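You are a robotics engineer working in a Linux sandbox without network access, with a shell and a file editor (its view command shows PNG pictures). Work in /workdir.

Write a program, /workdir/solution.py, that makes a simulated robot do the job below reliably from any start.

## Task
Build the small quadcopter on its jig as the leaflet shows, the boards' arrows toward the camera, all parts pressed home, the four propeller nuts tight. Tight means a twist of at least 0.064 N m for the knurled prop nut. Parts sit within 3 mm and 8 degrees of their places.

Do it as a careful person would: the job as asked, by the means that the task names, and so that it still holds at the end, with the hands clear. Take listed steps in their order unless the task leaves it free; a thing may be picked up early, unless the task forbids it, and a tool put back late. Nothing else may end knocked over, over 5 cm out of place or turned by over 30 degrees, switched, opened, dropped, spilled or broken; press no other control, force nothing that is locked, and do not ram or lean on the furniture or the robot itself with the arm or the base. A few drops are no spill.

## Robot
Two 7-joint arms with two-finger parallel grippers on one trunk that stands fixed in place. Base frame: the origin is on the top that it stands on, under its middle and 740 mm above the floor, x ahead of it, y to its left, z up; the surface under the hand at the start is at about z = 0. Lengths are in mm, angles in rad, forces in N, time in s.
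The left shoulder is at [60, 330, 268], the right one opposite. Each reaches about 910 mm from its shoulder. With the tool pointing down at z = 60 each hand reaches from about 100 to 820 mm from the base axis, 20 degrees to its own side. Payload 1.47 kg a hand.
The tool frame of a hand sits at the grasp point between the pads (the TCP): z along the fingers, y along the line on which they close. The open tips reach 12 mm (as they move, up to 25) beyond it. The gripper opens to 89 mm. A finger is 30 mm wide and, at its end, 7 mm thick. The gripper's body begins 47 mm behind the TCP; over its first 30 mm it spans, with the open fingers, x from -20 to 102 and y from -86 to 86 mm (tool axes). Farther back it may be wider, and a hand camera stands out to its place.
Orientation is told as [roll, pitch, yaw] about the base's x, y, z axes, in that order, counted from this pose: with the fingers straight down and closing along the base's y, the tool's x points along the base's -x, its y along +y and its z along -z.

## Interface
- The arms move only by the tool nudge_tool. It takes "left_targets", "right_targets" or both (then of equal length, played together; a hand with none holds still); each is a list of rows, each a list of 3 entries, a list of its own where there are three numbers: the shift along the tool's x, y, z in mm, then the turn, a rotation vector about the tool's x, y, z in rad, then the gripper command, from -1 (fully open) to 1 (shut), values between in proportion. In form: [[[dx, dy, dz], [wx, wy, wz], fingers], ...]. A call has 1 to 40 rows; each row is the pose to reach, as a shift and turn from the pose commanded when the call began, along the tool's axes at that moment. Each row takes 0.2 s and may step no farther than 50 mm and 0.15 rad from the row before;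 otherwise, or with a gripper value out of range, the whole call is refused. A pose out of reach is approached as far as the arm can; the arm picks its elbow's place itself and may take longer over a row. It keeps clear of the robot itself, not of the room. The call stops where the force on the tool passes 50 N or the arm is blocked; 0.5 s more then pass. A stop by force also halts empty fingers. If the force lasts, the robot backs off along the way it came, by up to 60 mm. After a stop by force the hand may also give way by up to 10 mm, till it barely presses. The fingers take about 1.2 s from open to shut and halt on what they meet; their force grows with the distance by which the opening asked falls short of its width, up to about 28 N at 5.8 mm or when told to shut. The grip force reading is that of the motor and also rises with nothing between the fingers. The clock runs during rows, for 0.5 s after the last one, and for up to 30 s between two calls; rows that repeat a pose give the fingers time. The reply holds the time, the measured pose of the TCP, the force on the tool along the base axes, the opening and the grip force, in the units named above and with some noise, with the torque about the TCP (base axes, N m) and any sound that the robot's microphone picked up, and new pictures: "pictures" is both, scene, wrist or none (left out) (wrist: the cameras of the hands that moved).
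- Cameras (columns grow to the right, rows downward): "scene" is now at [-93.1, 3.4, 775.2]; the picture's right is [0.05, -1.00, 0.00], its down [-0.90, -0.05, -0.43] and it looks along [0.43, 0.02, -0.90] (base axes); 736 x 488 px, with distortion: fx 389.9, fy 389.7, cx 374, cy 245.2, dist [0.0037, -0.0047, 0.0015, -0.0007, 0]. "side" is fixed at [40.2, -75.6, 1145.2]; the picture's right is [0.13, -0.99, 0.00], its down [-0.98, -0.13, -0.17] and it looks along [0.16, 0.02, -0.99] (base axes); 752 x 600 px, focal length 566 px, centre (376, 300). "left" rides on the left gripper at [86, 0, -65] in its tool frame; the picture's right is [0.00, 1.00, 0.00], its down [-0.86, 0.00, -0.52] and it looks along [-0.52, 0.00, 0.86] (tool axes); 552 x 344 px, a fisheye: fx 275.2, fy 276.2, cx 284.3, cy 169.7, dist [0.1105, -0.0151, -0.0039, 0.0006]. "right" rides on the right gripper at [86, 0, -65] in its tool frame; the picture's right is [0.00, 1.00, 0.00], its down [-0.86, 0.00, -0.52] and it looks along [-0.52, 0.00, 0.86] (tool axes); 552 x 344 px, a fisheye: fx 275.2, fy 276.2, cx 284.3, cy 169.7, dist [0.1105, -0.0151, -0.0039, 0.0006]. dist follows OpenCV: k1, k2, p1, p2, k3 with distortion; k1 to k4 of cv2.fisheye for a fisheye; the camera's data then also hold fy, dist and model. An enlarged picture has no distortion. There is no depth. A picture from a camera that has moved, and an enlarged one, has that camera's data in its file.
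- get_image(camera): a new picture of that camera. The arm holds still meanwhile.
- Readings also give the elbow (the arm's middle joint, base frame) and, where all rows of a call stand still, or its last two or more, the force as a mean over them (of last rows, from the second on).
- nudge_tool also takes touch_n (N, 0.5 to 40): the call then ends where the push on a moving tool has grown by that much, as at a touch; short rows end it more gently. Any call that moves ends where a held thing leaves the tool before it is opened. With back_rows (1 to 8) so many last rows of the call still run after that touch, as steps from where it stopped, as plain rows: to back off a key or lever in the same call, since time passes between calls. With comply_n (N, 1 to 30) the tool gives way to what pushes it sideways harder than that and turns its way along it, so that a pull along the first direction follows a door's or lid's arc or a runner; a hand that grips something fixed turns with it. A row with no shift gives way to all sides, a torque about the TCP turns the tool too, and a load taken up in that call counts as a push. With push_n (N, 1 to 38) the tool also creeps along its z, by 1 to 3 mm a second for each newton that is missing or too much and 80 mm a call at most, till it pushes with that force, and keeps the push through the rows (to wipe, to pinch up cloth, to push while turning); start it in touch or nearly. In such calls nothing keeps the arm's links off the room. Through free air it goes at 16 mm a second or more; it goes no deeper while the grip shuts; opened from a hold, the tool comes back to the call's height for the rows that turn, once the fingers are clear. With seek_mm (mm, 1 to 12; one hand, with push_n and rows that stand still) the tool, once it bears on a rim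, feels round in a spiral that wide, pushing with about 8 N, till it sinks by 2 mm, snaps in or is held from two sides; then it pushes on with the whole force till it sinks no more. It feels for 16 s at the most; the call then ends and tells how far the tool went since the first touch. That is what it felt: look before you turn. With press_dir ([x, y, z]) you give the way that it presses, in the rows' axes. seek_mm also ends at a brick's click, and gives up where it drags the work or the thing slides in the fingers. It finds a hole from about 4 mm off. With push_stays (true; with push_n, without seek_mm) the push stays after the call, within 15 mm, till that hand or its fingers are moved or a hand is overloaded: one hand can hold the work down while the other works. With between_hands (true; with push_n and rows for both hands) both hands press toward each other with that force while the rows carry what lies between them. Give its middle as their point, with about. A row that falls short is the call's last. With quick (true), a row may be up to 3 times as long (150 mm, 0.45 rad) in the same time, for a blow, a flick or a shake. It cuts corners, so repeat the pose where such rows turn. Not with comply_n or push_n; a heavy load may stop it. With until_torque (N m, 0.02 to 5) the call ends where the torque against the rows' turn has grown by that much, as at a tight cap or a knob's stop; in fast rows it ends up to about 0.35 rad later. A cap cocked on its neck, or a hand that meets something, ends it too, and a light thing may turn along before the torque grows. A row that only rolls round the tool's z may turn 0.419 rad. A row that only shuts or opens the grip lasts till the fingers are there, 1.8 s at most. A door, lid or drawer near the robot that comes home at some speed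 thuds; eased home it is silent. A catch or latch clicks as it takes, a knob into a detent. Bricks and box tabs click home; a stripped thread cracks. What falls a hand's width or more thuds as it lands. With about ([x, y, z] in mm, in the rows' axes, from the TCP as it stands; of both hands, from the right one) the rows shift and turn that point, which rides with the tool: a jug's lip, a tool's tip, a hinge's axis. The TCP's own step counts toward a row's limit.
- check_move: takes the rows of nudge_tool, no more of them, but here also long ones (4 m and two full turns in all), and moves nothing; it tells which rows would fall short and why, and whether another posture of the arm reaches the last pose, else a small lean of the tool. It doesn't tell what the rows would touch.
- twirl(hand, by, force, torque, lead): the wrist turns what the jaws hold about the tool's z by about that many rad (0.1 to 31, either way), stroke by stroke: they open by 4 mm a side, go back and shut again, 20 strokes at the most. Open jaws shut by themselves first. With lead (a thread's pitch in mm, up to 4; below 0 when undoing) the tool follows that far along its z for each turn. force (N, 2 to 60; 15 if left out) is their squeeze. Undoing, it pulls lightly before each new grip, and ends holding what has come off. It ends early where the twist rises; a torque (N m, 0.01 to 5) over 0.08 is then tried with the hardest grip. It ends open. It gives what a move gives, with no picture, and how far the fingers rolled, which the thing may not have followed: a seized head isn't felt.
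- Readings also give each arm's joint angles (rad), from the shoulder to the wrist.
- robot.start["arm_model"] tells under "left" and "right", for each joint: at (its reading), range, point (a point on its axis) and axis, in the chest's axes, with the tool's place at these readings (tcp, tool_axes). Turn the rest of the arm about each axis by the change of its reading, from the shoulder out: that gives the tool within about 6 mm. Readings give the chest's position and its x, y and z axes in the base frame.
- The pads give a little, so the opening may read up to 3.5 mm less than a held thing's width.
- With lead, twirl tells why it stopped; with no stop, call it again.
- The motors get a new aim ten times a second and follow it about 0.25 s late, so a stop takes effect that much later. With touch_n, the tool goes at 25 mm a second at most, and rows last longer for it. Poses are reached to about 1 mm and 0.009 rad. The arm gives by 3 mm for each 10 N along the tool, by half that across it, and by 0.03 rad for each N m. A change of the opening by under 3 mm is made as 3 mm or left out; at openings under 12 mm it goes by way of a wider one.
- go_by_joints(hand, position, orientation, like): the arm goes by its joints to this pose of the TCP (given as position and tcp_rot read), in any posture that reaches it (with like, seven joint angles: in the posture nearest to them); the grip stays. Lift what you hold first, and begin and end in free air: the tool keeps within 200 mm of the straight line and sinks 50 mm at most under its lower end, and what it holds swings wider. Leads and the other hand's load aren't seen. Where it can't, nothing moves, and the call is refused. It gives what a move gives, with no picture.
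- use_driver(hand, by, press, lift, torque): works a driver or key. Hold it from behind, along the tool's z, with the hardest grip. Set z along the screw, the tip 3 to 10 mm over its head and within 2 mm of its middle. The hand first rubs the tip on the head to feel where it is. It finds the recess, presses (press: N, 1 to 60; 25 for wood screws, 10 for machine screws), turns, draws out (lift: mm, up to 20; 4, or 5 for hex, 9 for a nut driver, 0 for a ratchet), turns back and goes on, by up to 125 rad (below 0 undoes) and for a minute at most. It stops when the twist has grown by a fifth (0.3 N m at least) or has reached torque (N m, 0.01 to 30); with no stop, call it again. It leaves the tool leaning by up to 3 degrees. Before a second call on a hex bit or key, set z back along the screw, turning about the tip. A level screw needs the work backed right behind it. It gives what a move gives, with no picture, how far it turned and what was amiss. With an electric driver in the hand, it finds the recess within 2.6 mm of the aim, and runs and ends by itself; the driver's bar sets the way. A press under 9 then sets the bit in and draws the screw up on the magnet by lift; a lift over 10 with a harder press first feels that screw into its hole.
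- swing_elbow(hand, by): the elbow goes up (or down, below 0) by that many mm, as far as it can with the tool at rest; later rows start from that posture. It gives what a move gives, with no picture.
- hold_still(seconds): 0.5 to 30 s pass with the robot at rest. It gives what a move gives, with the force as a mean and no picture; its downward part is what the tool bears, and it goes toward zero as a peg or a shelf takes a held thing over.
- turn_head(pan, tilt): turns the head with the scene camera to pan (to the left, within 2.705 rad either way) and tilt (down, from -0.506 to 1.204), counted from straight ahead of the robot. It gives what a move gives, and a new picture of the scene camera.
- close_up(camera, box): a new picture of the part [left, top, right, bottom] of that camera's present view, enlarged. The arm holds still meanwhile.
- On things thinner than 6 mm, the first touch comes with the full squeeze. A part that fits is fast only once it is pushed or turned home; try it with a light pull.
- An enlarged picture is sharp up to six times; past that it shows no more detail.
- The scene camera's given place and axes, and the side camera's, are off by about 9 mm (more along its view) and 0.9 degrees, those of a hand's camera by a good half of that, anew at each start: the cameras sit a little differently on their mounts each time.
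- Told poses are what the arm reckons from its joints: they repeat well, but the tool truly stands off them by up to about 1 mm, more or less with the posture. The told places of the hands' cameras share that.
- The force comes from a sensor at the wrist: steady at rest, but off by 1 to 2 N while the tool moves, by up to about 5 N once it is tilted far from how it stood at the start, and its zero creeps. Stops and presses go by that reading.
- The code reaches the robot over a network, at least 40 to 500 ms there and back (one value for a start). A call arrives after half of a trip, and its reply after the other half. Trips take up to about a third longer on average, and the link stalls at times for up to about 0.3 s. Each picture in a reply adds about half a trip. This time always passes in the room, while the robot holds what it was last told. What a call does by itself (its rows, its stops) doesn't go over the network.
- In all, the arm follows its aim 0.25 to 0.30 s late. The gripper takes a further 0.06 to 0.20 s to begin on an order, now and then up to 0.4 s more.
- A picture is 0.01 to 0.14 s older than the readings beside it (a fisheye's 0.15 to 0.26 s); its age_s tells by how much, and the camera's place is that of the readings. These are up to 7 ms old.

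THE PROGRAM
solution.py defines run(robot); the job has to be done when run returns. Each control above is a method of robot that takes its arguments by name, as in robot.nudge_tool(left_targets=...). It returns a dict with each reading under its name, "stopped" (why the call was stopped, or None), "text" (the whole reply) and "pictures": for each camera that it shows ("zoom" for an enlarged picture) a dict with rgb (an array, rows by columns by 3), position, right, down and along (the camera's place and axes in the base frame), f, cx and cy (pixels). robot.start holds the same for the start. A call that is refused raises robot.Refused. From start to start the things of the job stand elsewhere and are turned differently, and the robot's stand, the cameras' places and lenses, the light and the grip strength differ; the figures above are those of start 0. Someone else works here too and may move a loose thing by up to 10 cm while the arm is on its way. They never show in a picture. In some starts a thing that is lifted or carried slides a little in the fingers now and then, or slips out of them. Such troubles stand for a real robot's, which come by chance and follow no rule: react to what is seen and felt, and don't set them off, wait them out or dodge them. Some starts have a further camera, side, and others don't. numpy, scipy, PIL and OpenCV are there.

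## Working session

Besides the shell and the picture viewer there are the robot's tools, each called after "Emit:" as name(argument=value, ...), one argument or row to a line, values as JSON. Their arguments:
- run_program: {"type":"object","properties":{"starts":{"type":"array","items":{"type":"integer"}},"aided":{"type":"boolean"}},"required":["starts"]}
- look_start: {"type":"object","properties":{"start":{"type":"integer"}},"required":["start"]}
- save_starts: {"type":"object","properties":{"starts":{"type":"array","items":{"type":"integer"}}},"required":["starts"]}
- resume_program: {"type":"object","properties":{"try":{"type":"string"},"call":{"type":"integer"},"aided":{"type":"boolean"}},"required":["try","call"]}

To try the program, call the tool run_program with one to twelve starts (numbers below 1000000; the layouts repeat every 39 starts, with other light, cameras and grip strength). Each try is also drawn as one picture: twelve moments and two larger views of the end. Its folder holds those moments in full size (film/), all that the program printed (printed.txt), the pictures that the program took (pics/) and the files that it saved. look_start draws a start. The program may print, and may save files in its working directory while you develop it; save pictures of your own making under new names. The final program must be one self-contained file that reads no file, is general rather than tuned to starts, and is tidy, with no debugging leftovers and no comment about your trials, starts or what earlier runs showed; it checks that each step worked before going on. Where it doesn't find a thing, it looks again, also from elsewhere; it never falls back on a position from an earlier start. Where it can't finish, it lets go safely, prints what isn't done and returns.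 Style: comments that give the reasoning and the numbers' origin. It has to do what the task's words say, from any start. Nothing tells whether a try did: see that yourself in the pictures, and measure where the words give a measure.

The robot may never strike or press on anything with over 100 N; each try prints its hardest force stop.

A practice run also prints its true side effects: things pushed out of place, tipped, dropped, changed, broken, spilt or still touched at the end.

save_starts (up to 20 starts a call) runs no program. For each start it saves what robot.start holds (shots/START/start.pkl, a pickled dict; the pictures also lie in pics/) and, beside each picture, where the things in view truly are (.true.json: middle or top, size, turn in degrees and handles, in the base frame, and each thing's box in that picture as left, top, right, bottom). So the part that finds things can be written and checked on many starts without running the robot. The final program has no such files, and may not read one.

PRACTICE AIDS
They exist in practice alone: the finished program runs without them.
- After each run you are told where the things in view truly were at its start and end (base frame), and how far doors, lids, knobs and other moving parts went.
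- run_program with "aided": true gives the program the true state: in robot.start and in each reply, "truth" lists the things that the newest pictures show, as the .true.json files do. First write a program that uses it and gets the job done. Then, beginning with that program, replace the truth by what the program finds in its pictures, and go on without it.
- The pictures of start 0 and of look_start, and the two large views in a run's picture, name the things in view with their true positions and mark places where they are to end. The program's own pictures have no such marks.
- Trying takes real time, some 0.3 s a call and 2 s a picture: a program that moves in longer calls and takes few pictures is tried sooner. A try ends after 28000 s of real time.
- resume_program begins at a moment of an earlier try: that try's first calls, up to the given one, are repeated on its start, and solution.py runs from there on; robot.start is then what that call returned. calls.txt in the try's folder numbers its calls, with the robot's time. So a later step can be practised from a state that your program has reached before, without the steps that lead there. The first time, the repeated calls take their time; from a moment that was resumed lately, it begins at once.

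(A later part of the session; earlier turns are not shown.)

```bash
cd /workdir; cat src/70_planning.py; cat dev/hooks.py
```

```text
# ---------------------------------------------------------------------------------------------
# Choosing how to take a part and where to set it.
# ---------------------------------------------------------------------------------------------

MARGINS = (5.0, 0.0), (2.5, 3.0)    # room for each finger beside the part, and what it costs
RELEASE_MARGIN = 2.5
TIPPED = np.radians(12)             # a part stood up is let go this far from upright; it rights itself
EASY_COST = 14                      # beyond it, a way round by a free spot of the table is weighed too
SKEW_COST = 8
FINISHED_RADIUS = 135               # of the quadcopter with its guards
ANTENNA_HEAD = 58.2                 # from the antenna's foot to the middle of its head, where it is taken

# pose: the tool's, in the part's axes. width: the part's, between the pads.
Grip = collections.namedtuple("Grip", "cost pose width")


def finger_pose(width, x, z, tilt):
    """The tool's pose with the +x corner of its tips at (x, 0, z), tilted about y."""
    return shift(x, 0, z) @ turn(y=tilt) @ FINGERS_DOWN @ shift(FINGER_HALF_WIDTH, 0, -tip_reach(width))


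def sides_as_it_lies(part):
    """The level pose on the table under where the part is taken, and its sides (see Kind) about that."""
    kind = part.kind
    if not part.is_lying():
        return np.eye(4), kind.sides
    foot = shift(kind.cloud[:, 0].max(), 0, ANTENNA_HEAD if kind is ANTENNA else kind.middle[2]) @ turn(y=-np.pi / 2)
    return foot, all_round(2 if kind is ANTENNA else 4, kind.sides[0][1], 0.9)


def upright_grips(part):
    """The grips from straight above. The receiver sits so near a standoff that some take it off centre."""
    foot, sides = sides_as_it_lies(part)
    return [Grip(0.2 * abs(aside) + (width - sides[0][1]) / 15,
                 foot @ turn(z=angle) @ finger_pose(width, FINGER_HALF_WIDTH + aside, tips, 0), width)
            for angle, width, tips in sides for aside in ((0, -2.5, 2.5) if part.kind is RECEIVER else (0,))]


def fetching_grips(part):
    """All grips that serve to fetch a part from an awkward place, as by an arm's base or the head's post.

    They may be tilted, off centre, or askew, so that the part turns as the pads close on it.
    """
    foot, sides = sides_as_it_lies(part)
    ways = [((width - sides[0][1]) / 15, foot @ turn(z=angle), width, tips) for angle, width, tips in sides]
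    for angle in np.arange(24) * np.pi / 12:
        x, y, _ = carry(inverse(foot @ turn(z=angle)), part.kind.cloud).T
        y = y[np.abs(x) < FINGER_HALF_WIDTH + 2]
        if np.ptp(y) < 1.5 * sides[0][1] and all(abs(wrap(angle - side[0])) > 0.1 for side in sides):
            ways.append((SKEW_COST, foot @ turn(z=angle) @ shift(y=(y.min() + y.max()) / 2), np.ceil(np.ptp(y)), 1.2))
    # A tilted finger is centred on the part 5 mm above its low corner.
    return upright_grips(part) + [
        Grip(cost + 12 * tilt + 12 * aside / sides[0][1],
             middle @ finger_pose(width, 5 / np.tan(2 * tilt) + aside, tips, tilt) @ turn(z=flip), width)
        for (cost, middle, width, tips), tilt, aside, flip
        in itertools.product(ways, (0.2, 0.35, 0.5, 0.65, 0.85), (0, 6, 11, 15), (0, np.pi))
        if aside < (sides[0][1] / 2 - 2 if cost < SKEW_COST else 7)]


def raising_grips(kind, slants):
    """The grips that stand up a part lying on its +x side; slant is the tool's angle from the part's z."""
    grips, width = [], kind.sides[0][1]
    for slant, flip in itertools.product(slants, (0, np.pi)):
        depth = kind.cloud[:, 0].max() - 0.8
        if kind is ANTENNA:
            along = ANTENNA_HEAD - depth / np.tan(2 * slant)
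        else:
            # The tips' other corner has to clear the table when the part stands.
            along = (2 * FINGER_HALF_WIDTH * np.sin(slant - TIPPED) + 0.7) / np.cos(TIPPED)
        grips.append(Grip(5 * abs(slant - slants[0]), finger_pose(width, depth, along, -slant) @ turn(z=flip), width))
    return grips


class Move:
    """An arm takes a part with a grip, opened by margin a side, and sets it at goal."""

    def __init__(self, cost, arm, part, grip, margin, goal):
        self.cost, self.arm, self.part, self.margin, self.goal = cost, arm, part, margin, goal
        self.kind, self.grip, self.width = part.kind, grip.pose, grip.width
        self.after = goal                   # how a part that is set on the table comes to rest
        self.seat = self.on_frame = None    # for a move onto the frame: the goal in the frame's axes


class Planner:
    def __init__(self, mover):
        self.mover, self.room = mover, mover.room

    def picks(self, part, grips):
        """(cost, arm, grip, margin) for each way to take a part, the cheapest first.

        Weighing the risk takes time, so it waits till a way comes up. The result can be copied.
        """
        mover, room, pose = self.mover, self.room, part.pose
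        cloud = room.cloud_near(part.centre(), [part])
        ways = list(itertools.product(grips, MARGINS, mover.arms))
        queue = sorted((grip.cost + dearer + mover.arm_cost(arm, pose @ grip.pose), False, i)
                       for i, (grip, (_, dearer), arm) in enumerate(ways))

        def in_order():
            while queue and queue[0][0] < np.inf:
                cost, weighed, i = heapq.heappop(queue)
                grip, (margin, _), arm = ways[i]
                tool, opening = pose @ grip.pose, grip.width + 2 * margin
                if not weighed:
                    heapq.heappush(queue, (cost + room.risk(tool, opening, grip.width, cloud), True, i))
                elif mover.workable(arm, tool, opening):
                    yield cost, arm, grip, margin
        return itertools.tee(in_order(), 1)[0]

    def best_move(self, part, picks, goals):
        """The cheapest move of a part to one of these poses, which lie at one place; or None."""
        mover, room, known, best, rivals = self.mover, self.room, {}, None, 0
        cloud = room.cloud_near(carry(goals[0], part.kind.middle), [part])

        def setting_cost(arm, grip, goal):
            tool = goal @ grip.pose
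            key = grip.width, *np.rint(tool[:3] * [20, 20, 20, 1]).ravel()
            if key not in known:
                known[key] = room.risk(tool, grip.width + 2 * RELEASE_MARGIN, grip.width, cloud)
            return known[key] + mover.arm_cost(arm, tool) - ARM_CHANGE_COST * (arm is not mover.active)

        for cost, arm, grip, margin in itertools.islice(copy.copy(picks), 60):
            if best and (cost > best.cost or rivals > 5):
                break
            rivals += best is not None
            for more, goal in sorted(((setting_cost(arm, grip, goal), goal) for goal in goals), key=lambda e: e[0]):
                if cost + more >= (best.cost if best else np.inf):
                    break
                if mover.workable(arm, goal @ grip.pose, grip.width + 2 * RELEASE_MARGIN):
                    best = Move(cost + more, arm, part, grip, margin, goal)
        return best

    def to_seat(self, part, seat):
        """The move onto a seat. The antenna is taken on a slant, so that the hand can raise it."""
        grips = raising_grips(part.kind, (0.55, 0.68)) if part.is_lying() else upright_grips(part)
        if part.kind is DECK:
            # Only fingers that close across it fit into its pocket afterwards.
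            grips = [grip for grip in grips if grip.width == DECK.sides[0][1]]
        move = self.best_move(part, self.picks(part, grips), [self.room.frame @ pose for pose in seat.poses])
        if move:
            move.seat, move.on_frame = seat, inverse(self.room.frame) @ move.goal
        return move

    def free_spots(self, part):
        """The table's roomiest spots in easy reach, apart from one another."""
        mover, room = self.mover, self.room
        points = room.table_points(12)
        taken = np.vstack([points[~room.seen_free(points)]] + [other.cloud()[::10] for other in room.likely()])
        from_frame = np.linalg.norm(points - room.frame[:3, 3], axis=1)
        roominess = np.min([spatial.KDTree(taken[:, :2]).query(points[:, :2])[0], from_frame - FINISHED_RADIUS]
                           + [solid.distance(points) for solid in room.rack.values()]
                           + [solid.distance(points) - 60 for solid in room.tall], axis=0)
        costs = from_frame / 100 - np.minimum(roominess, part.kind.radius + 45) / 8
        # Beside and behind the head's post the arms hardly get through.
        costs[(roominess < part.kind.radius + 12) | (points[:, 0] < 140)] = np.inf
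        for i in np.flatnonzero(costs < np.inf):
            costs[i] += min(mover.arm_cost(arm, shift(*points[i])) for arm in mover.arms)
        for _ in range(5):
            spot = points[costs.argmin()]
            if costs.min() < np.inf:
                yield spot * [1, 1, 0]
            costs[np.linalg.norm(points - spot, axis=1) < 90] = np.inf

    def to_table(self, part, seat=None, stand_up=False):
        """A move to a free spot. With a seat, the part can go on from there, which counts in the cost."""
        kind = part.kind
        if stand_up:
            edge = shift(kind.cloud[:, 0].max())
            grips, let_go, rest = raising_grips(kind, (0.7, 0.83)), edge @ turn(y=TIPPED) @ inverse(edge), np.eye(4)
        else:
            grips, let_go = fetching_grips(part), kind.rests[0] if part.is_lying() else np.eye(4)
            rest = let_go
        picks, origin, best = self.picks(part, grips), shift(*-carry(rest, kind.middle)[:2]), None
        if next(copy.copy(picks), None) is None:
            return None
        spots = [[shift(*spot) @ turn(z=angle) @ origin @ let_go for angle in np.arange(12) * np.pi / 6]
                 for spot in self.free_spots(part)]
        # The spots take turns, each time with the part turned another way.
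        for count, goals in enumerate(spots * 12):
            move = self.best_move(part, picks, goals) if goals else None
            goals[:] = [goal for goal in goals if move and goal is not move.goal]
            if move:
                move.after = move.goal @ inverse(let_go) @ rest
                onward = self.cost_from(part, move.after, seat) if seat else 0
                move.cost += onward
                if move.cost < (best.cost if best else np.inf):
                    best = move
                if onward < EASY_COST or (best and count > 8):
                    break
        return best

    def direct_move(self, part, seat):
        """The move to the seat, or the one that stands the part up if it has to stand first."""
        if part.is_lying() and part.kind is not ANTENNA:
            return self.to_table(part, seat, stand_up=True)
        return self.to_seat(part, seat)

    def cost_from(self, part, pose, seat):
        """What the way to its seat would cost if the part lay at this pose."""
        now, part.pose = part.pose, pose
        move = self.direct_move(part, seat)
        part.pose = now
        return move.cost if move else np.inf

    def next_move(self, part, seat, attempt):
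        """The move that brings a part to its seat, or nearer to that; or None.

        A detour has to gain more with each attempt, lest the part wander from spot to spot.
        """
        move = self.direct_move(part, seat)
        if move is None or move.cost > EASY_COST:
            detour = self.to_table(part, seat)
            if detour and (move is None or detour.cost < move.cost - 6 - 4 * attempt):
                move = detour
        return move

    def neighbours(self, part, within):
        """The loose parts that lie within that many mm of this one, seen from above; the nearest first."""
        tree = spatial.KDTree(part.cloud()[:, :2])
        gaps = [(tree.query(other.cloud()[:, :2], distance_upper_bound=within)[0].min(), other)
                for other in self.room.likely() if other is not part and self.room.needed(other.kind)]
        return [other for gap, other in sorted(gaps, key=lambda entry: entry[0]) if gap < within]

    def crowding(self, seat):
        """The loose parts that a part on this seat would touch or shut in."""
        future = Part(seat.kind, self.room.frame @ seat.poses[0])
        touched, near = self.neighbours(future, 4), self.neighbours(future, 25)
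        self.room.mounted.append(Part(seat.kind, seat.poses[0]))
        crowded = [other for other in near
                   if other in touched or not any(self.picks(other, upright_grips(other)))]
        self.room.mounted.pop()
        return crowded


# ---- development hooks ----
import os, pickle, time, sys
np.set_printoptions(precision=2, suppress=True, linewidth=170)
os.makedirs('dbg', exist_ok=True)
LOG = open('log.txt', 'a'); START = int(os.getcwd().split('start')[-1]) if 'start' in os.getcwd() else -1
class Logged:
    def __init__(s, robot, n=0, start=None): s._r = robot; s.n = n; s.start = start or robot.start; s.Refused = robot.Refused; s.t = 0; s.t0 = time.time(); s.truth = None
    def __getstate__(s): return {'n': s.n, 'start': s.start, 'truth': None}
    def __getattr__(s, name):
        if name.startswith('_'): raise AttributeError(name)
        f = getattr(s._r, name)
        def call(**k):
            try: r = f(**k)
            except s.Refused as e: log('REFUSED', name, e); raise
            s.n += 1
            s.t = r.get('time_s', s.t)
            if r.get('truth'): s.truth = r['truth']
            extra = [l for l in r['text'].split('\n') if l and not l.startswith(('left', 'right', 'chest', 'head', 'time_s', 'picture', 'truth')) and name not in ('close_up', 'turn_head', 'check_move') and 'every row is in reach' not in l and not ('touch_n' in k and 'has grown' in l)]
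            if extra: log(name, [e[:170] for e in extra])
            if name == 'check_move' and 'short' in r['text'] and sys._getframe(1).f_code.co_name == 'can_glide': log(r['text'])
            return r
        return call
R = None
def log(*a): _print(f'[{R.n} {R.t:.0f}s {time.time()-R.t0:.0f}r]', *a, flush=True, file=LOG)
_print = print
def print(*a):
    log('>>>>', *a)
    if not a[0].startswith('Mounted'): _print(a[0][:200])
def overlay(view, items, name):
    im = np.clip(view.rgb * min(2.5, 110 / view.rgb.mean()), 0, 255).astype(np.uint8)
    for shape, pose in items:
        for u, v in view.edges_of(shape, pose, 1.0)[1]: cv2.circle(im, (int(u * 16), int(v * 16)), 10, (0, 255, 255), -1, cv2.LINE_AA, 4)
    cv2.imwrite(f'dbg/{R.n:04d}_{name}.jpg', im[..., ::-1])
DEG = np.array([1, 1, 1, 57.3, 57.3, 57.3])
def logfit(who, fit, view, shape, pose, axes, more=''):
    ax = shift(*pose[:3, 3]) if axes is None else axes
    log(f'  fit {who} {fit.share:.2f}', as_step(inverse(ax) @ fit.pose @ inverse(pose) @ ax) * DEG, more); overlay(view, [(shape, fit.pose)], who)
_refine, _best_fit = refine, best_fit
def refine(views, shape, pose, slack, axes=None, *a, **k):
    fit = _refine(views, shape, pose, slack, axes, *a, **k); who = sys._getframe(1).f_code.co_name
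    if who not in ('hand_eye', 'best_fit', '<listcomp>', 'measure_grip'): logfit(who, fit, views[-1], shape, pose, axes)
    return fit
def best_fit(view, shape, poses, reach, slack, axes=None):
    fit = _best_fit(view, shape, poses, reach, slack, axes); who = sys._getframe(1).f_code.co_name
    kind = next(k for k in KINDS if k.shape is shape)
    logfit(who, fit, view, shape, poses[0], axes, f'colour {colour_share(view, kind, fit.pose):.2f}')
    pickle.dump(dict(pose=view.pose, kind=KINDS.index(kind), poses=poses, reach=reach, slack=slack, axes=axes, who=who, wood=view.wood,
                     screens=[(s.is_round, s.pose, s.half, s.bore, s.edges) for s in view.screens], f=view.f, centre=view.centre,
                     jpg=cv2.imencode('.png', view.rgb.astype(np.uint8))[1]), open(f'dbg/{R.n:04d}_{who}.pkl', 'wb'))
    return fit
_mg = Hands.measure_grip
def mg(move, view):
    arm = move.arm; before = arm.pose @ inverse(move.grip); _mg(move, view); after = arm.pose @ inverse(move.grip); pads = arm.pose @ shift(z=tip_reach(move.width) - 5)
    if move.kind is ANTENNA:
        share = _refine([view], ANTENNA.shape, after, [.001] * 6, reaches=(.4,)).share
        logfit('antenna', Fit(after, share, None), view, ANTENNA.shape, before, pads, f'tip {(after - before)[:3, 3]} off goal {(after - move.goal)[:3, 3]}')
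        pickle.dump(dict(pose=view.pose, kind=KINDS.index(ANTENNA), poses=[before], axes=pads, wood=view.wood, truth=R.truth, after=after,
                     screens=[(s.is_round, s.pose, s.half, s.bore, s.edges) for s in view.screens], f=view.f, centre=view.centre,
                     jpg=cv2.imencode('.png', view.rgb.astype(np.uint8))[1]), open(f'dbg/{R.n:04d}_antenna.pkl', 'wb'))
    for t in R.truth or []:
        c = carry(after, move.kind.middle)
        if np.linalg.norm(c - t['centre']) < 15: log('    truth', t['name'], 'error', c - t['centre'], 'tilt', t.get('tilt'), 'est', round(lean(after) * 57.3, 1))
Hands.measure_grip = staticmethod(mg)
def traced(owner, name, show):
    f = getattr(owner, name) if not isinstance(owner, dict) else owner[name]
    static = not isinstance(owner, dict) and isinstance(owner.__dict__[name], staticmethod)
    def g(*a, **k):
        t = time.time(); r = f(*a, **k); x = show(r, *a, **k)
        if x is not None: log(name, x, f'({time.time()-t:.0f}r)')
        return r
    if isinstance(owner, dict): owner[name] = g
    else: setattr(owner, name, staticmethod(g) if static else g)
def brief(p): return f"{p.kind.name[:4]}{np.rint(p.centre()).astype(int).tolist()}{p.merit*100:.0f}".replace(' ', '')
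def movetext(m): return m and f"{m.arm.side} {brief(m.part)} cost {m.cost:.1f} w {m.width} margin {m.margin} lean {np.pi-lean(m.part.pose@m.grip):.2f}->{np.pi-lean(m.goal@m.grip):.2f} goal {m.goal[:3,3]} {'seat' if m.seat else 'TABLE'}"
def glidetext(r, arm, *poses, **k):
    f = sys._getframe(2)
    if f.f_code.co_name == 'press' and 'idle' in f.f_locals:
        home = f.f_locals['home']; return f"    press {r} aim {(poses[-1] - home)[:3, 3]} at {(arm.pose - home)[:3, 3]} rot {as_step(arm.pose @ inverse(home))[3:] * 57.3} F {arm.force - f.f_locals['idle']} w {arm.width} {arm.reply['stopped'] or ''}"
    if 'touch_n' in k or not r:
        return f"    {'ok  ' if r else 'stop'} touch {k.get('touch_n')} off {(arm.pose - poses[-1])[:3, 3]} F {arm.reply[arm.side + '_ft_force']} w {arm.width} sq {arm.squeeze}"
    if len(poses) == 3: return f'    twist {arm.twist} w {arm.width}'
traced(globals(), 'hand_eye', lambda r, *a: 'FAILED' if r is None else (as_step(inverse(HAND_CAMERA) @ r[0] @ HAND_CAMERA) * DEG, r[1][:3, 3], round(heading(r[1]) * 57.3, 2)))
traced(globals(), 'arrow_turn', lambda r, *a: round(float(r[0]), 2))
traced(globals(), 'led_turn', lambda r, *a: round(float(r[0]), 2))
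traced(Lookout, 'take_in_scene', lambda r, b, *a: ' '.join(brief(p) for p in sorted(b.room.loose, key=lambda p: p.kind.name)))
traced(Lookout, 'look_round', lambda r, b, arm, pt, *a: f'{arm.side} {np.rint(pt)} ' + ' '.join(brief(p) for p in b.room.loose if np.linalg.norm(p.centre() - pt) < 140))
traced(Job, 'next_move', lambda r, *a: movetext(r) or 'none')
traced(Hands, 'pick', lambda r, j, m: f'width {m.arm.width} force {m.arm.squeeze}')
traced(Arm, 'glide', glidetext)
traced(Arm, 'swing', lambda r, arm, pose, q: None if r else f'FAILED to {pose[:3, 3]} at {arm.pose[:3, 3]}')
traced(Arm, 'twirl', lambda r, arm, **k: f'{r} at {arm.pose[:3, 3]}')
class P(pickle.Pickler):
    def persistent_id(s, o):
        if isinstance(o, Kind): return ('k', KINDS.index(o))
        if isinstance(o, Seat): return ('s', SEATS.index(o))
        if isinstance(o, type) and o.__name__ in globals() and globals()[o.__name__] is o: return ('c', o.__name__)
class U(pickle.Unpickler):
    def persistent_load(s, i): return KINDS[i[1]] if i[0] == 'k' else SEATS[i[1]] if i[0] == 's' else globals()[i[1]]
def checkpoint(job, i):
    room = job.mover.room
    for v in [x[0] for x in room.overviews + ([room.last_sight] if room.last_sight else [])]:
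        v._fields, v._tints, v.rgb, v.smooth = {}, None, None, None
    job.lookout.head_view._fields, job.lookout.head_view._tints = {}, None
    P(open(f'dbg/state_{R.n}.pkl', 'wb')).dump((job, i))
    log('==== step', i, SEATS[i].name if i < len(SEATS) else 'end')
def begin(robot, resume):
    global R
    if resume:
        job, i = U(open(f'/workdir/runs/{resume[0]}/dbg/state_{resume[1]}.pkl', 'rb')).load(); R = job.lookout.robot
        R._r, R.Refused, R.t, R.t0 = robot, robot.Refused, 0, time.time()
        for a in job.mover.arms: a.heard_snap = False
        return job, i
    R = Logged(robot); job = Job(R); job.survey()
    return job, 0
RESUME, STEPS = None, range(20)
def run(robot):
    job, first = begin(robot, RESUME)
    try:
        for i in STEPS:
            if i >= first: checkpoint(job, i); job.mount(SEATS[i])
    except (Trouble, Hopeless, robot.Refused) as reason:
        print(f'STOPPING at {i}: {reason}')
    try: job.withdraw()
    except Trouble as e: print(f'NOT PARKED {e}')
    log('==== end')
_nos = set()
traced(Arm, 'is_allowed', lambda r, arm, p, o: None if r or len(arm.allowed) in _nos or _nos.add(len(arm.allowed)) else f'NO {arm.side} {o} {p[:3, 3]} z {p[:3, 2]} x {p[:3, 0]}')
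```

```bash
cd /workdir; cat src/40_models.py src/50_arm.py
```

```text
# ---------------------------------------------------------------------------------------------
# The kit, as measured in enlarged pictures. The frame's origin is the middle of its top face,
# x toward the camera's pocket. A part's origin is the middle of its underside, as it is mounted.
# ---------------------------------------------------------------------------------------------

MOTORS = [(60.0 * a, 66.0 * b) for a, b in CORNERS]
STACK_PINS = [(15.25 * a, 15.25 * b) for a, b in CORNERS]
STANDOFFS = (40.0, 0.0), (-40.0, 0.0)
FRAME_HEIGHT = 21.4                 # of the frame's top face above the table
PEG_HEIGHT = 15.4                   # of the propellers on their rack


def frame_shape():
    shape = [box(23.7, 23.7, 0, 7, (66, 0), 1.08, "tbsh"),              # camera pocket
             box(16.7, 22.7, 0, 7, (-60, 0), 1.08, "tbsh"),             # receiver pocket
             cylinder(13.5, 0, 13.2, (-88, 0), 8, "bs"),                # antenna socket
             cylinder(12.66, 12.2, 14, (-88, 0), 9.45, "th")]
    for at in MOTORS:
        shape += [cylinder(31, -3, 0, at, edges="t"), cylinder(23, 3, 14.3, at, edges="ts"),
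                  cylinder(20, 13.3, 16, at, edges="t"), cylinder(5, 16, 32.5, at, edges="s"),
                  cylinder(3, 32, 34, at, edges="t")]
    for at in STACK_PINS:
        shape += [cylinder(6, 0, 2.4, at, edges="t"), cylinder(3, 2.4, 31.5, at, edges="s"),
                  cylinder(1.6, 31, 33, at, edges="t")]
    for at in STANDOFFS:
        shape += [cylinder(7.5, 0, 36.2, at), cylinder(5, 36.2, 42.5, at, edges="s"),
                  cylinder(3, 42, 44, at, edges="t")]
    return shape


def jig_shape():
    """The frame's plates and the jig under them. They only serve as obstacles."""
    shape = [box(156, 168, -FRAME_HEIGHT, -13), box(24, 212, -FRAME_HEIGHT, -13),
             box(180, 29, -4, 0, (-9, 0)), box(42, 42, -4, 0)]
    shape += [box(178, 15, -4, 0).moved(turn(z=np.arctan2(y, x))) for x, y in MOTORS[:2]]
    return shape + [cylinder(31, -13, 0, at) for at in MOTORS]


def board_shape():
    shape = [box(38, 38, 3.9, 5.4, edges="t")]
    return shape + [cylinder(7.5, 0, 9, at, 3.7, "th") for at in STACK_PINS]


def guard_shape():
    """The wall flares toward its upper rim."""
    shape = [cylinder(86, 0, 26, bore=82.3, edges="b"), cylinder(88.3, 26, 30, bore=86, edges="th"),
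             cylinder(82.5, 0, 0.1, bore=82.3, edges="h"), cylinder(28.6, 0, 12, bore=24.1, edges="tbh")]
    spoke = box(27, 3.75, 0, 3, (27.7, 0), edges="t")
    return shape + [spoke.moved(turn(z=i * np.pi / 2)) for i in range(4)]


def ring_of(radius, z, count=12):
    angle = (np.arange(count) + 0.5) * 2 * np.pi / count
    return np.c_[radius * np.cos(angle), radius * np.sin(angle), np.full(count, z)]


def grid_of(xs, ys, zs):
    return np.array(list(itertools.product(xs, ys, zs)), float)


class Kind:
    """A kind of part.

    colours: names of colours, each with the points where it shows; the first is the plainest.
    lying: the same for when it lies on its side, if they differ.
    rests: the poses in which it may lie, the usual one first.
    period: the turn about the vertical after which it then looks the same; 0 if it is round.
    sides: (turn about its z, width, height of the fingertips) for each way to close the fingers on it.
    press: if it snaps in, the heights of the fingertips where they shut and where they press it.
    """

    def __init__(self, name, shape, colours, period, sides, press=None, rests=(np.eye(4),), lying=None):
        self.name, self.shape, self.colours, self.rests, self.period = name, shape, colours, rests, period
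        self.sides, self.press, self.lying = sides, press, lying or colours
        self.cloud = cloud_of(shape)
        self.middle = (self.cloud.min(0) + self.cloud.max(0)) / 2
        self.radius = np.hypot(*((self.cloud - self.middle) @ rests[0][:2, :3].T).T).max()

    def marks(self, pose):
        """Its colours with the points where they show at this pose."""
        return [(colour, carry(pose, spots))
                for colour, spots in (self.lying if lean(pose) > 0.3 else self.colours).items()]


def all_round(ways, width, tips, first=0.0):
    return [(first + way * 2 * np.pi / ways, width, tips) for way in range(ways)]


def board(name, colour):
    """The colour shows best along the edges, between the grommets."""
    spots = np.vstack([grid_of((-17.5, 17.5), (-9, -5, 5, 9), [5.4]),
                       grid_of((-9, -5, 5, 9), (-17.5, 17.5), [5.4])])
    return Kind(name, board_shape(), {colour: spots}, np.pi / 2, all_round(4, 38, 1.2))


def propeller(colour):
    """The twisted blades have no fixed outline, so only the hub's edges are looked for."""
    shape = [cylinder(13.7, 0, 8.5, bore=5.6, edges="bs"), cylinder(12.7, 8.5, 9, bore=5.6, edges="th"),
             box(31, 12, 1, 8, (22.5, 0), edges=""), box(31, 12, 1, 8, (-22.5, 0), edges="")]
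    spots = np.vstack([grid_of((-33, -27, -21, -15, 15, 21, 27, 33), [0], [4.5]), ring_of(4.7, 9, 4)])
    return Kind(colour + " propeller", shape, {colour: spots}, np.pi, all_round(2, 13.7, 1.0),
                rests=[shift(z=PEG_HEIGHT), np.eye(4)])


FRAME, JIG = frame_shape(), jig_shape()
ON_ITS_SIDE = turn(y=np.pi / 2)

BOARDS = board("speed control board", "green"), board("flight control board", "blue"), board("video board", "purple")
PROPELLERS = ORANGE_PROPELLER, TEAL_PROPELLER = propeller("orange"), propeller("teal")
CAMERA = Kind(
    "camera",
    [box(19, 19, 0, 20.6)]
    + placed([cylinder(12, 9.5, 17.5), cylinder(10, 17, 18.5, edges="t")], shift(z=13.5) @ ON_ITS_SIDE),
    {"red": grid_of((-6, 0, 6), (-6, 0, 6), [20.6])},
    2 * np.pi, all_round(2, 19, 10.0), press=(26, 20.6))
RECEIVER = Kind(
    "receiver",
    [box(12, 18, 0, 18)],
    {"pale": grid_of((-3, 3), (-6.5, -4.5, 4.5, 6.5), [18])},
    np.pi, all_round(2, 18, 9.0), press=(23.5, 18), rests=[shift(z=6) @ ON_ITS_SIDE, np.eye(4)],
    lying={"pale": grid_of([-6], (-5, 0, 5), (4, 9, 14))})
ANTENNA = Kind(
    "antenna",
    [cylinder(6.5, 0.5, 14.6, edges="bs"), cylinder(12, 15.2, 26.8), cylinder(4, 26.8, 51, edges="s"),
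     cylinder(16.6, 53.1, 63.3), cylinder(10.6, 50.5, 66, edges="t")],
    {"green": grid_of([-7], (-4, 0, 4), (55, 58, 61)), "black": grid_of([-3], (-2.5, 2.5), (19, 23))},
    2 * np.pi, all_round(24, 16.6, 50.0), press=(71.5, 66),
    rests=[shift(z=z) @ turn(y=np.radians(angle)) for z, angle in ((4.6, 86), (3.4, 75), (13, 94), (13, 86))])
GUARD = Kind(
    "guard",
    guard_shape(),
    {"dark": np.vstack([ring_of(43.5, 30), ring_of(13.2, 12, 8)])},
    np.pi / 2, all_round(24, 28.6, 4.0), press=(8.5, 3))       # the fingers shut on its hub, over the spokes
NUT = Kind(
    "nut",
    [cylinder(16.3, 3, 14, bore=5.6, edges="tbsh"), cylinder(10, 0, 14, bore=5.6, edges="h")],
    {"pale": ring_of(5.5, 14, 8)},
    0, all_round(24, 16.3, 3.0))
DECK = Kind(
    "deck",
    [box(98.2, 36, 0, 3.5), box(66, 36, 3.5, 14, wall=1.55, edges="tbsh")]
    + [cylinder(8, 0, 3.5, at, 5.9, "h") for at in STANDOFFS],
    {"yellow": np.vstack([grid_of((-27, -9, 9, 27), (-17, 17), [13.5]), grid_of((-32, 32), (-8, 8), [13.5])])},
    np.pi, all_round(2, 36, 1.5) + all_round(2, 66, 5.0, np.pi / 2),
    press=(19.5, 3.5))                                          # on the floor of its pocket
BATTERY = Kind(
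    "battery",
    [box(60, 30, 0, 22.9, edges="bs"), box(58.7, 30, 22, 23, edges="t"), box(48.9, 29.9, 22, 23, edges="t")],
    {"pale": grid_of((-20, -10, 0, 10, 20), (-10, 10), [23]), "dark": grid_of((-27, 27), (-9, 0, 9), [23])},
    np.pi, all_round(2, 30, 13.0) + all_round(2, 60, 13.0, np.pi / 2), press=(28.5, 23))
KINDS = (*BOARDS, *PROPELLERS, CAMERA, RECEIVER, ANTENNA, GUARD, NUT, DECK, BATTERY)

LEAFLET = placed([box(428, 306, -3, 0, (0, 153))], turn(z=np.pi / 2) @ turn(x=np.pi / 3))


class Seat:
    """Where a part belongs on the frame.

    guide: the height of the pins, shaft or pocket that lead it there.
    ways: into how many equal turns about its z it fits there alike, counted from angle.
    push: the force with which it is led down in the fingers.
    let_go: how far above its place it may be when they open.
    rest: how far above its place it then stands. A catch holds it 1.4 mm up till it is pressed.
    aside: how far along the frame from its middle it is pressed.
    """

    def __init__(self, kind, at, height, guide, ways, angle=0.0, push=14, let_go=3.0, rest=0.0, aside=0.0):
        self.kind, self.entry, self.push, self.let_go, self.aside = kind, guide - height, push, let_go, aside
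        self.rest = 1.4 if kind.press else rest
        self.poses = [shift(*at, height) @ turn(z=angle + i * 2 * np.pi / ways) for i in range(ways)]
        self.name = f"{kind.name} at x {at[0]:.0f}, y {at[1]:.0f} of the frame"


# The leaflet's steps in their order. It shows the guards' spokes along the diagonals, the blades
# across the frame, and teal propellers front left and rear right.
SEATS = [
    *(Seat(kind, (0, 0), 2.4 + 9 * i, 33, 1) for i, kind in enumerate(BOARDS)),
    # Over the receiver's middle the shut fingers would graze the rear standoff.
    Seat(RECEIVER, (-60, 0), 0, 7, 2, aside=-4),
    Seat(CAMERA, (66, 0), 0, 7, 1),
    # The antenna hangs in slanted fingers, where a harder push would swing it.
    Seat(ANTENNA, (-88, 0), 0, 14, 24, push=8),
    # A guard that is pushed over its motor's edge cocks and wedges; let go there, it slides down.
    *(Seat(GUARD, at, 0, 16, 4, np.pi / 4, push=4, let_go=16.5) for at in MOTORS),
    *(Seat(TEAL_PROPELLER if x * y > 0 else ORANGE_PROPELLER, (x, y), 16, 34, 2, np.pi / 2) for x, y in MOTORS),
    # A nut drops onto its thread six turns above its place.
    *(Seat(NUT, at, 25, 34, 24, push=10, let_go=8.2, rest=4.8) for at in MOTORS),
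    Seat(DECK, (0, 0), 36.2, 44, 2),
    Seat(BATTERY, (0, 0), 39.7, 50.2, 2, let_go=4.5),
]


class Part:
    """One part, at a pose; merit tells how well it matched there."""

    def __init__(self, kind, pose, merit=1.0):
        self.kind, self.pose, self.merit = kind, pose, merit
        self.measured = False               # whether the pose comes from close views

    def centre(self):
        return carry(self.pose, self.kind.middle)

    def is_lying(self):
        return lean(self.pose) > 0.3

    def shape(self):
        return placed(self.kind.shape, self.pose)

    def cloud(self):
        return carry(self.pose, self.kind.cloud)


# ---------------------------------------------------------------------------------------------
# The arms.
# ---------------------------------------------------------------------------------------------

FULL_OPENING = 89.0
FINGER_HALF_WIDTH = 16.0
HAND_CAMERA = shift(86, 0, -65)                     # its place in the tool frame
HAND_CAMERA_AXIS = np.array([-0.517, 0.0, 0.856])


class Trouble(Exception):
    """A step did not go as planned and has to be tried anew."""


class Hopeless(Exception):
    """A step cannot be done."""


def tip_reach(opening):
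    """How far the tips reach beyond the TCP; measured by touching the table."""
    return np.interp(opening, [0, 16, 28, 40, 55, 70, 89], [24.3, 25.2, 25.1, 24.2, 22.4, 18.7, 12.2])


def finger_shape(opening, closed=None):
    """The fingers with their links, and the room they pass in closing; measured in pictures."""
    closed = opening if closed is None else closed
    tip, shape = tip_reach(closed), []
    for side in (1, -1):
        for width, thickness, back, front in ((32, 7, 41, 0), (20, 13.7, 48, 10.5)):
            inner, outer = closed / 2, opening / 2 + thickness
            shape.append(box(width, outer - inner, tip - back, tip - front, (0, side * (inner + outer) / 2)))
        shape.append(rod((0, side * (opening / 2 + 10), tip - 51), (0, side * (opening / 2 + 43), tip - 70), 14))
    return shape


@functools.lru_cache(None)
def hand_model(opening, closed):
    """The hand up to the wrist, as solids and as points."""
    fingers = finger_shape(opening, closed)
    body = [box(55, 104, -100, -47, (3.5, 0)), box(76, 104, -155, -100), box(26, 60, -121, -82, (-46, 0)),
            box(76, 34, -100, -64, (69, 0)), cylinder(96, -290, -155)]
    return fingers + body, np.vstack([cloud_of(fingers, 5), cloud_of(body, 16)])


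class Kinematics:
    """The arm model that the robot tells, used to choose postures."""

    def __init__(self, model, chest):
        self.at, self.limits = np.array(model["at"]), np.array(model["range"])
        self.points = np.array(model["point"]) + chest
        self.axes = unit(np.array(model["axis"]))
        self.tool = shift(*(np.array(model["tcp"]) + chest))
        self.tool[:3, :3] = Rotation.from_matrix(np.array(model["tool_axes"]).T).as_matrix()
        self.base = self.points[0] * [1, 1, 0]

    def forward(self, q):
        """The tool's pose, and a point on each joint's axis with that axis."""
        chain, points, axes = np.eye(4), [], []
        for point, axis, angle in zip(self.points, self.axes, q - self.at):
            points.append(chain[:3, :3] @ point + chain[:3, 3])
            axes.append(chain[:3, :3] @ axis)
            joint = turn(*(axis * angle))
            joint[:3, 3] = point - joint[:3, :3] @ point
            chain = chain @ joint
        return chain @ self.tool, np.array(points), np.array(axes)

    def _solve(self, pose, swivel):
        """Joint angles for a pose with the elbow up and the third joint at swivel, or None."""
        x, y, _ = pose[:3, 3] - 200 * pose[:3, 2] - self.base
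        q = np.array([np.arctan2(y, x) * self.axes[0, 2] - swivel, 0.2, swivel, 2.1, 0, 1.0, 0])
        q[6] = as_step(inverse(self.forward(q)[0]) @ pose)[5] * np.sign(self.axes[6] @ self.tool[:3, 2])
        free = [0, 1, 3, 4, 5, 6]
        for _ in range(30):
            now, points, axes = self.forward(q)
            error = np.r_[(pose - now)[:3, 3] / 300, cv2.Rodrigues(pose[:3, :3] @ now[:3, :3].T)[0].ravel()]
            if np.abs(error).max() < 2e-3:
                q[[0, 4, 6]] = wrap(q[[0, 4, 6]])
                return q
            slopes = np.vstack([np.cross(axes, now[:3, 3] - points).T / 300, axes.T])[:, free]
            step = slopes.T @ np.linalg.solve(slopes @ slopes.T + 1e-4 * np.eye(6), error)
            q[free] += step / max(1.0, np.abs(step).max() / 0.4)
        return None

    def posture(self, pose, reserve=1.0):
        """Joint angles for a pose, or None. With the full reserve, the arm can work round the pose.

        Near the base the elbow folds fully; swinging it aside gains some room there.
        """
        spare = reserve * np.array([0.1, 0.1, 0.1, 0.01, 0.1, 0.1, 0.2])
        for swivel in (0.0, 0.4, -0.4, 0.8, -0.8):
            q = self._solve(pose, swivel)
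            if q is None or q[3] < 0.35 + 0.4 * reserve or abs(q[6]) > self.limits[6, 1] - spare[6]:
                return None
            if np.all(q > self.limits[:, 0] + spare) and np.all(q < self.limits[:, 1] - spare):
                return q
        return None


class Arm:
    """One arm with its gripper and hand camera."""

    def __init__(self, robot, side):
        self.robot, self.side = robot, side
        self.kin = Kinematics(robot.start["arm_model"][side], np.array(robot.start["chest position"]))
        self.lens = robot.start["pictures"][side]
        self.mount = np.eye(4)              # error of the told camera, in the tool frame
        self.frame = None                   # the frame's pose as this arm measures it
        self.wood = WOOD_RATIOS
        self.allowed = {}                   # the robot's answers about poses near its body
        self.heard_snap = False
        self.note(robot.start)
        self.aim = self.pose                # the commanded pose, which rows count from
        self.opening = self.width           # the commanded opening

    def note(self, reply):
        self.reply = reply
        self.pose = shift(*reply[self.side + "_position"])
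        self.pose[:3, :3] = Rotation.from_euler("xyz", reply[self.side + "_tcp_rot"]).as_matrix()
        self.pose = self.pose @ FINGERS_DOWN
        self.q = np.array(reply[self.side + "_joint angles"])
        self.width = reply[self.side + "_grip_width"]
        self.squeeze = reply[self.side + "_gripper_force"]
        self.force = np.array(reply[self.side + "_ft_force"])
        self.twist = reply[self.side + "_wrist_torque"][2]
        self.heard_snap |= "heard: snap" in reply["text"]
        return reply

    def _rows(self, steps, opening):
        grip = float(np.clip(1 - 2 * opening / FULL_OPENING, -1, 1))
        return {self.side + "_targets": [[step[:3].tolist(), step[3:].tolist(), grip] for step in steps]}

    def _line(self, poses, pace):
        """Rows along straight lines through the poses, at most pace mm and 0.14 rad apart."""
        steps, last, back = [], self.aim, inverse(self.aim)
        for pose in poses:
            step = as_step(inverse(last) @ pose)
            count = int(max(1, np.ceil(np.linalg.norm(step[:3]) / pace), np.ceil(np.linalg.norm(step[3:]) / 0.14)))
            count = min(count, 40 // len(poses))
            steps += [as_step(back @ last @ as_pose(step * i / count)) for i in range(1, count + 1)]
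            last = pose
        return self._rows(steps, self.opening)

    def can_glide(self, pose):
        return "fall short" not in self.robot.check_move(**self._line([pose], 1000))["text"]

    def is_allowed(self, pose, opening):
        """Whether the robot's own check finds any posture for the pose."""
        key = round(opening), *np.rint(pose[:3] * [20, 20, 20, 0.3]).ravel()
        if key not in self.allowed:
            text = self.robot.check_move(**self._rows([as_step(inverse(self.aim) @ pose)], opening))["text"]
            self.allowed[key] = "no clear posture" not in text
        return self.allowed[key]

    def _arrived(self, pose):
        """Tells whether a move reached the pose, and works out what is commanded now.

        A stop leaves that on the move's line. An arm that presses stands off it, by up to 0.7 mm
        for each newton; one that is off without pressing has fallen short and stays where it is.
        """
        line, way = (pose - self.aim)[:3, 3], (self.pose - self.aim)[:3, 3]
        if self.reply["stopped"]:
            pose = self.aim @ as_pose(as_step(inverse(self.aim) @ pose) * (way @ line) / max(line @ line, 1.0))
        off = as_step(inverse(pose) @ self.pose)
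        give = 0.0 if self.reply["stopped"] else np.linalg.norm(self.force)
        near = np.linalg.norm(off[:3]) < 3 + 0.8 * give and np.linalg.norm(off[3:]) < 0.03 + 0.003 * give
        self.aim = pose if near else self.pose
        return near and not self.reply["stopped"]

    def glide(self, *poses, opening=None, pace=45.0, **options):
        """Moves in straight lines. Tells whether the last pose was reached."""
        if opening is not None:
            self.opening = opening
        self.note(self.robot.nudge_tool(**self._line(poses, pace), **options))
        return self._arrived(poses[-1])

    def set_opening(self, opening):
        self.glide(self.aim, opening=opening)
        return self.width

    def lowest(self):
        """The height of the fingers' lowest corner."""
        return carry(self.aim, hand_model(round(self.opening), round(self.opening))[1])[:, 2].min()

    def twirl(self, **options):
        """Turns what is between the fingers. Tells whether its twist ended that."""
        self.note(self.robot.twirl(hand=self.side, **options))
        self.aim, self.opening = self.pose, self.width
        return "twist" in (self.reply["stopped"] or "")

    def swing(self, pose, q):
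        """Goes by the joints into posture q. Tells whether it got there."""
        angles = Rotation.from_matrix((pose @ FINGERS_DOWN)[:3, :3]).as_euler("xyz")
        try:
            self.note(self.robot.go_by_joints(hand=self.side, position=pose[:3, 3].tolist(),
                                              orientation=angles.tolist(), like=q.tolist()))
        except self.robot.Refused:
            return False
        return self._arrived(pose)

    def photo(self, point, radius):
        """An enlarged picture from the hand camera of what lies within radius of a point."""
        lens = self.lens
        ray = carry(inverse(self.pose @ self.mount @ HAND_CAMERA), point)
        ray = np.array([ray[1], ray @ np.cross(HAND_CAMERA_AXIS, [0, 1, 0]), ray @ HAND_CAMERA_AXIS])
        angle = np.arctan2(np.hypot(*ray[:2]), ray[2])
        bent = angle * (1 + sum(k * angle ** (2 * i + 2) for i, k in enumerate(lens["dist"])))
        middle = np.array([lens["cx"], lens["cy"]]) + lens["f"] * bent * unit(ray[:2])
        size = np.array(lens["rgb"].shape[1::-1])
        half = np.clip(lens["f"] * np.arctan(radius / np.linalg.norm(ray)), 26, size[1] / 2 - 1)
        middle = np.clip(middle, half, size - half)
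        reply = self.robot.close_up(camera=self.side, box=np.r_[middle - half, middle + half].tolist())
        return reply["pictures"]["zoom"]

    def view(self, point, radius):
        """The same as a View, with the camera's error taken out and the fingers as screens."""
        return View(self.photo(point, radius), self.pose @ self.mount @ inverse(self.pose),
                    placed(finger_shape(self.width + 1), self.pose), self.wood)
```

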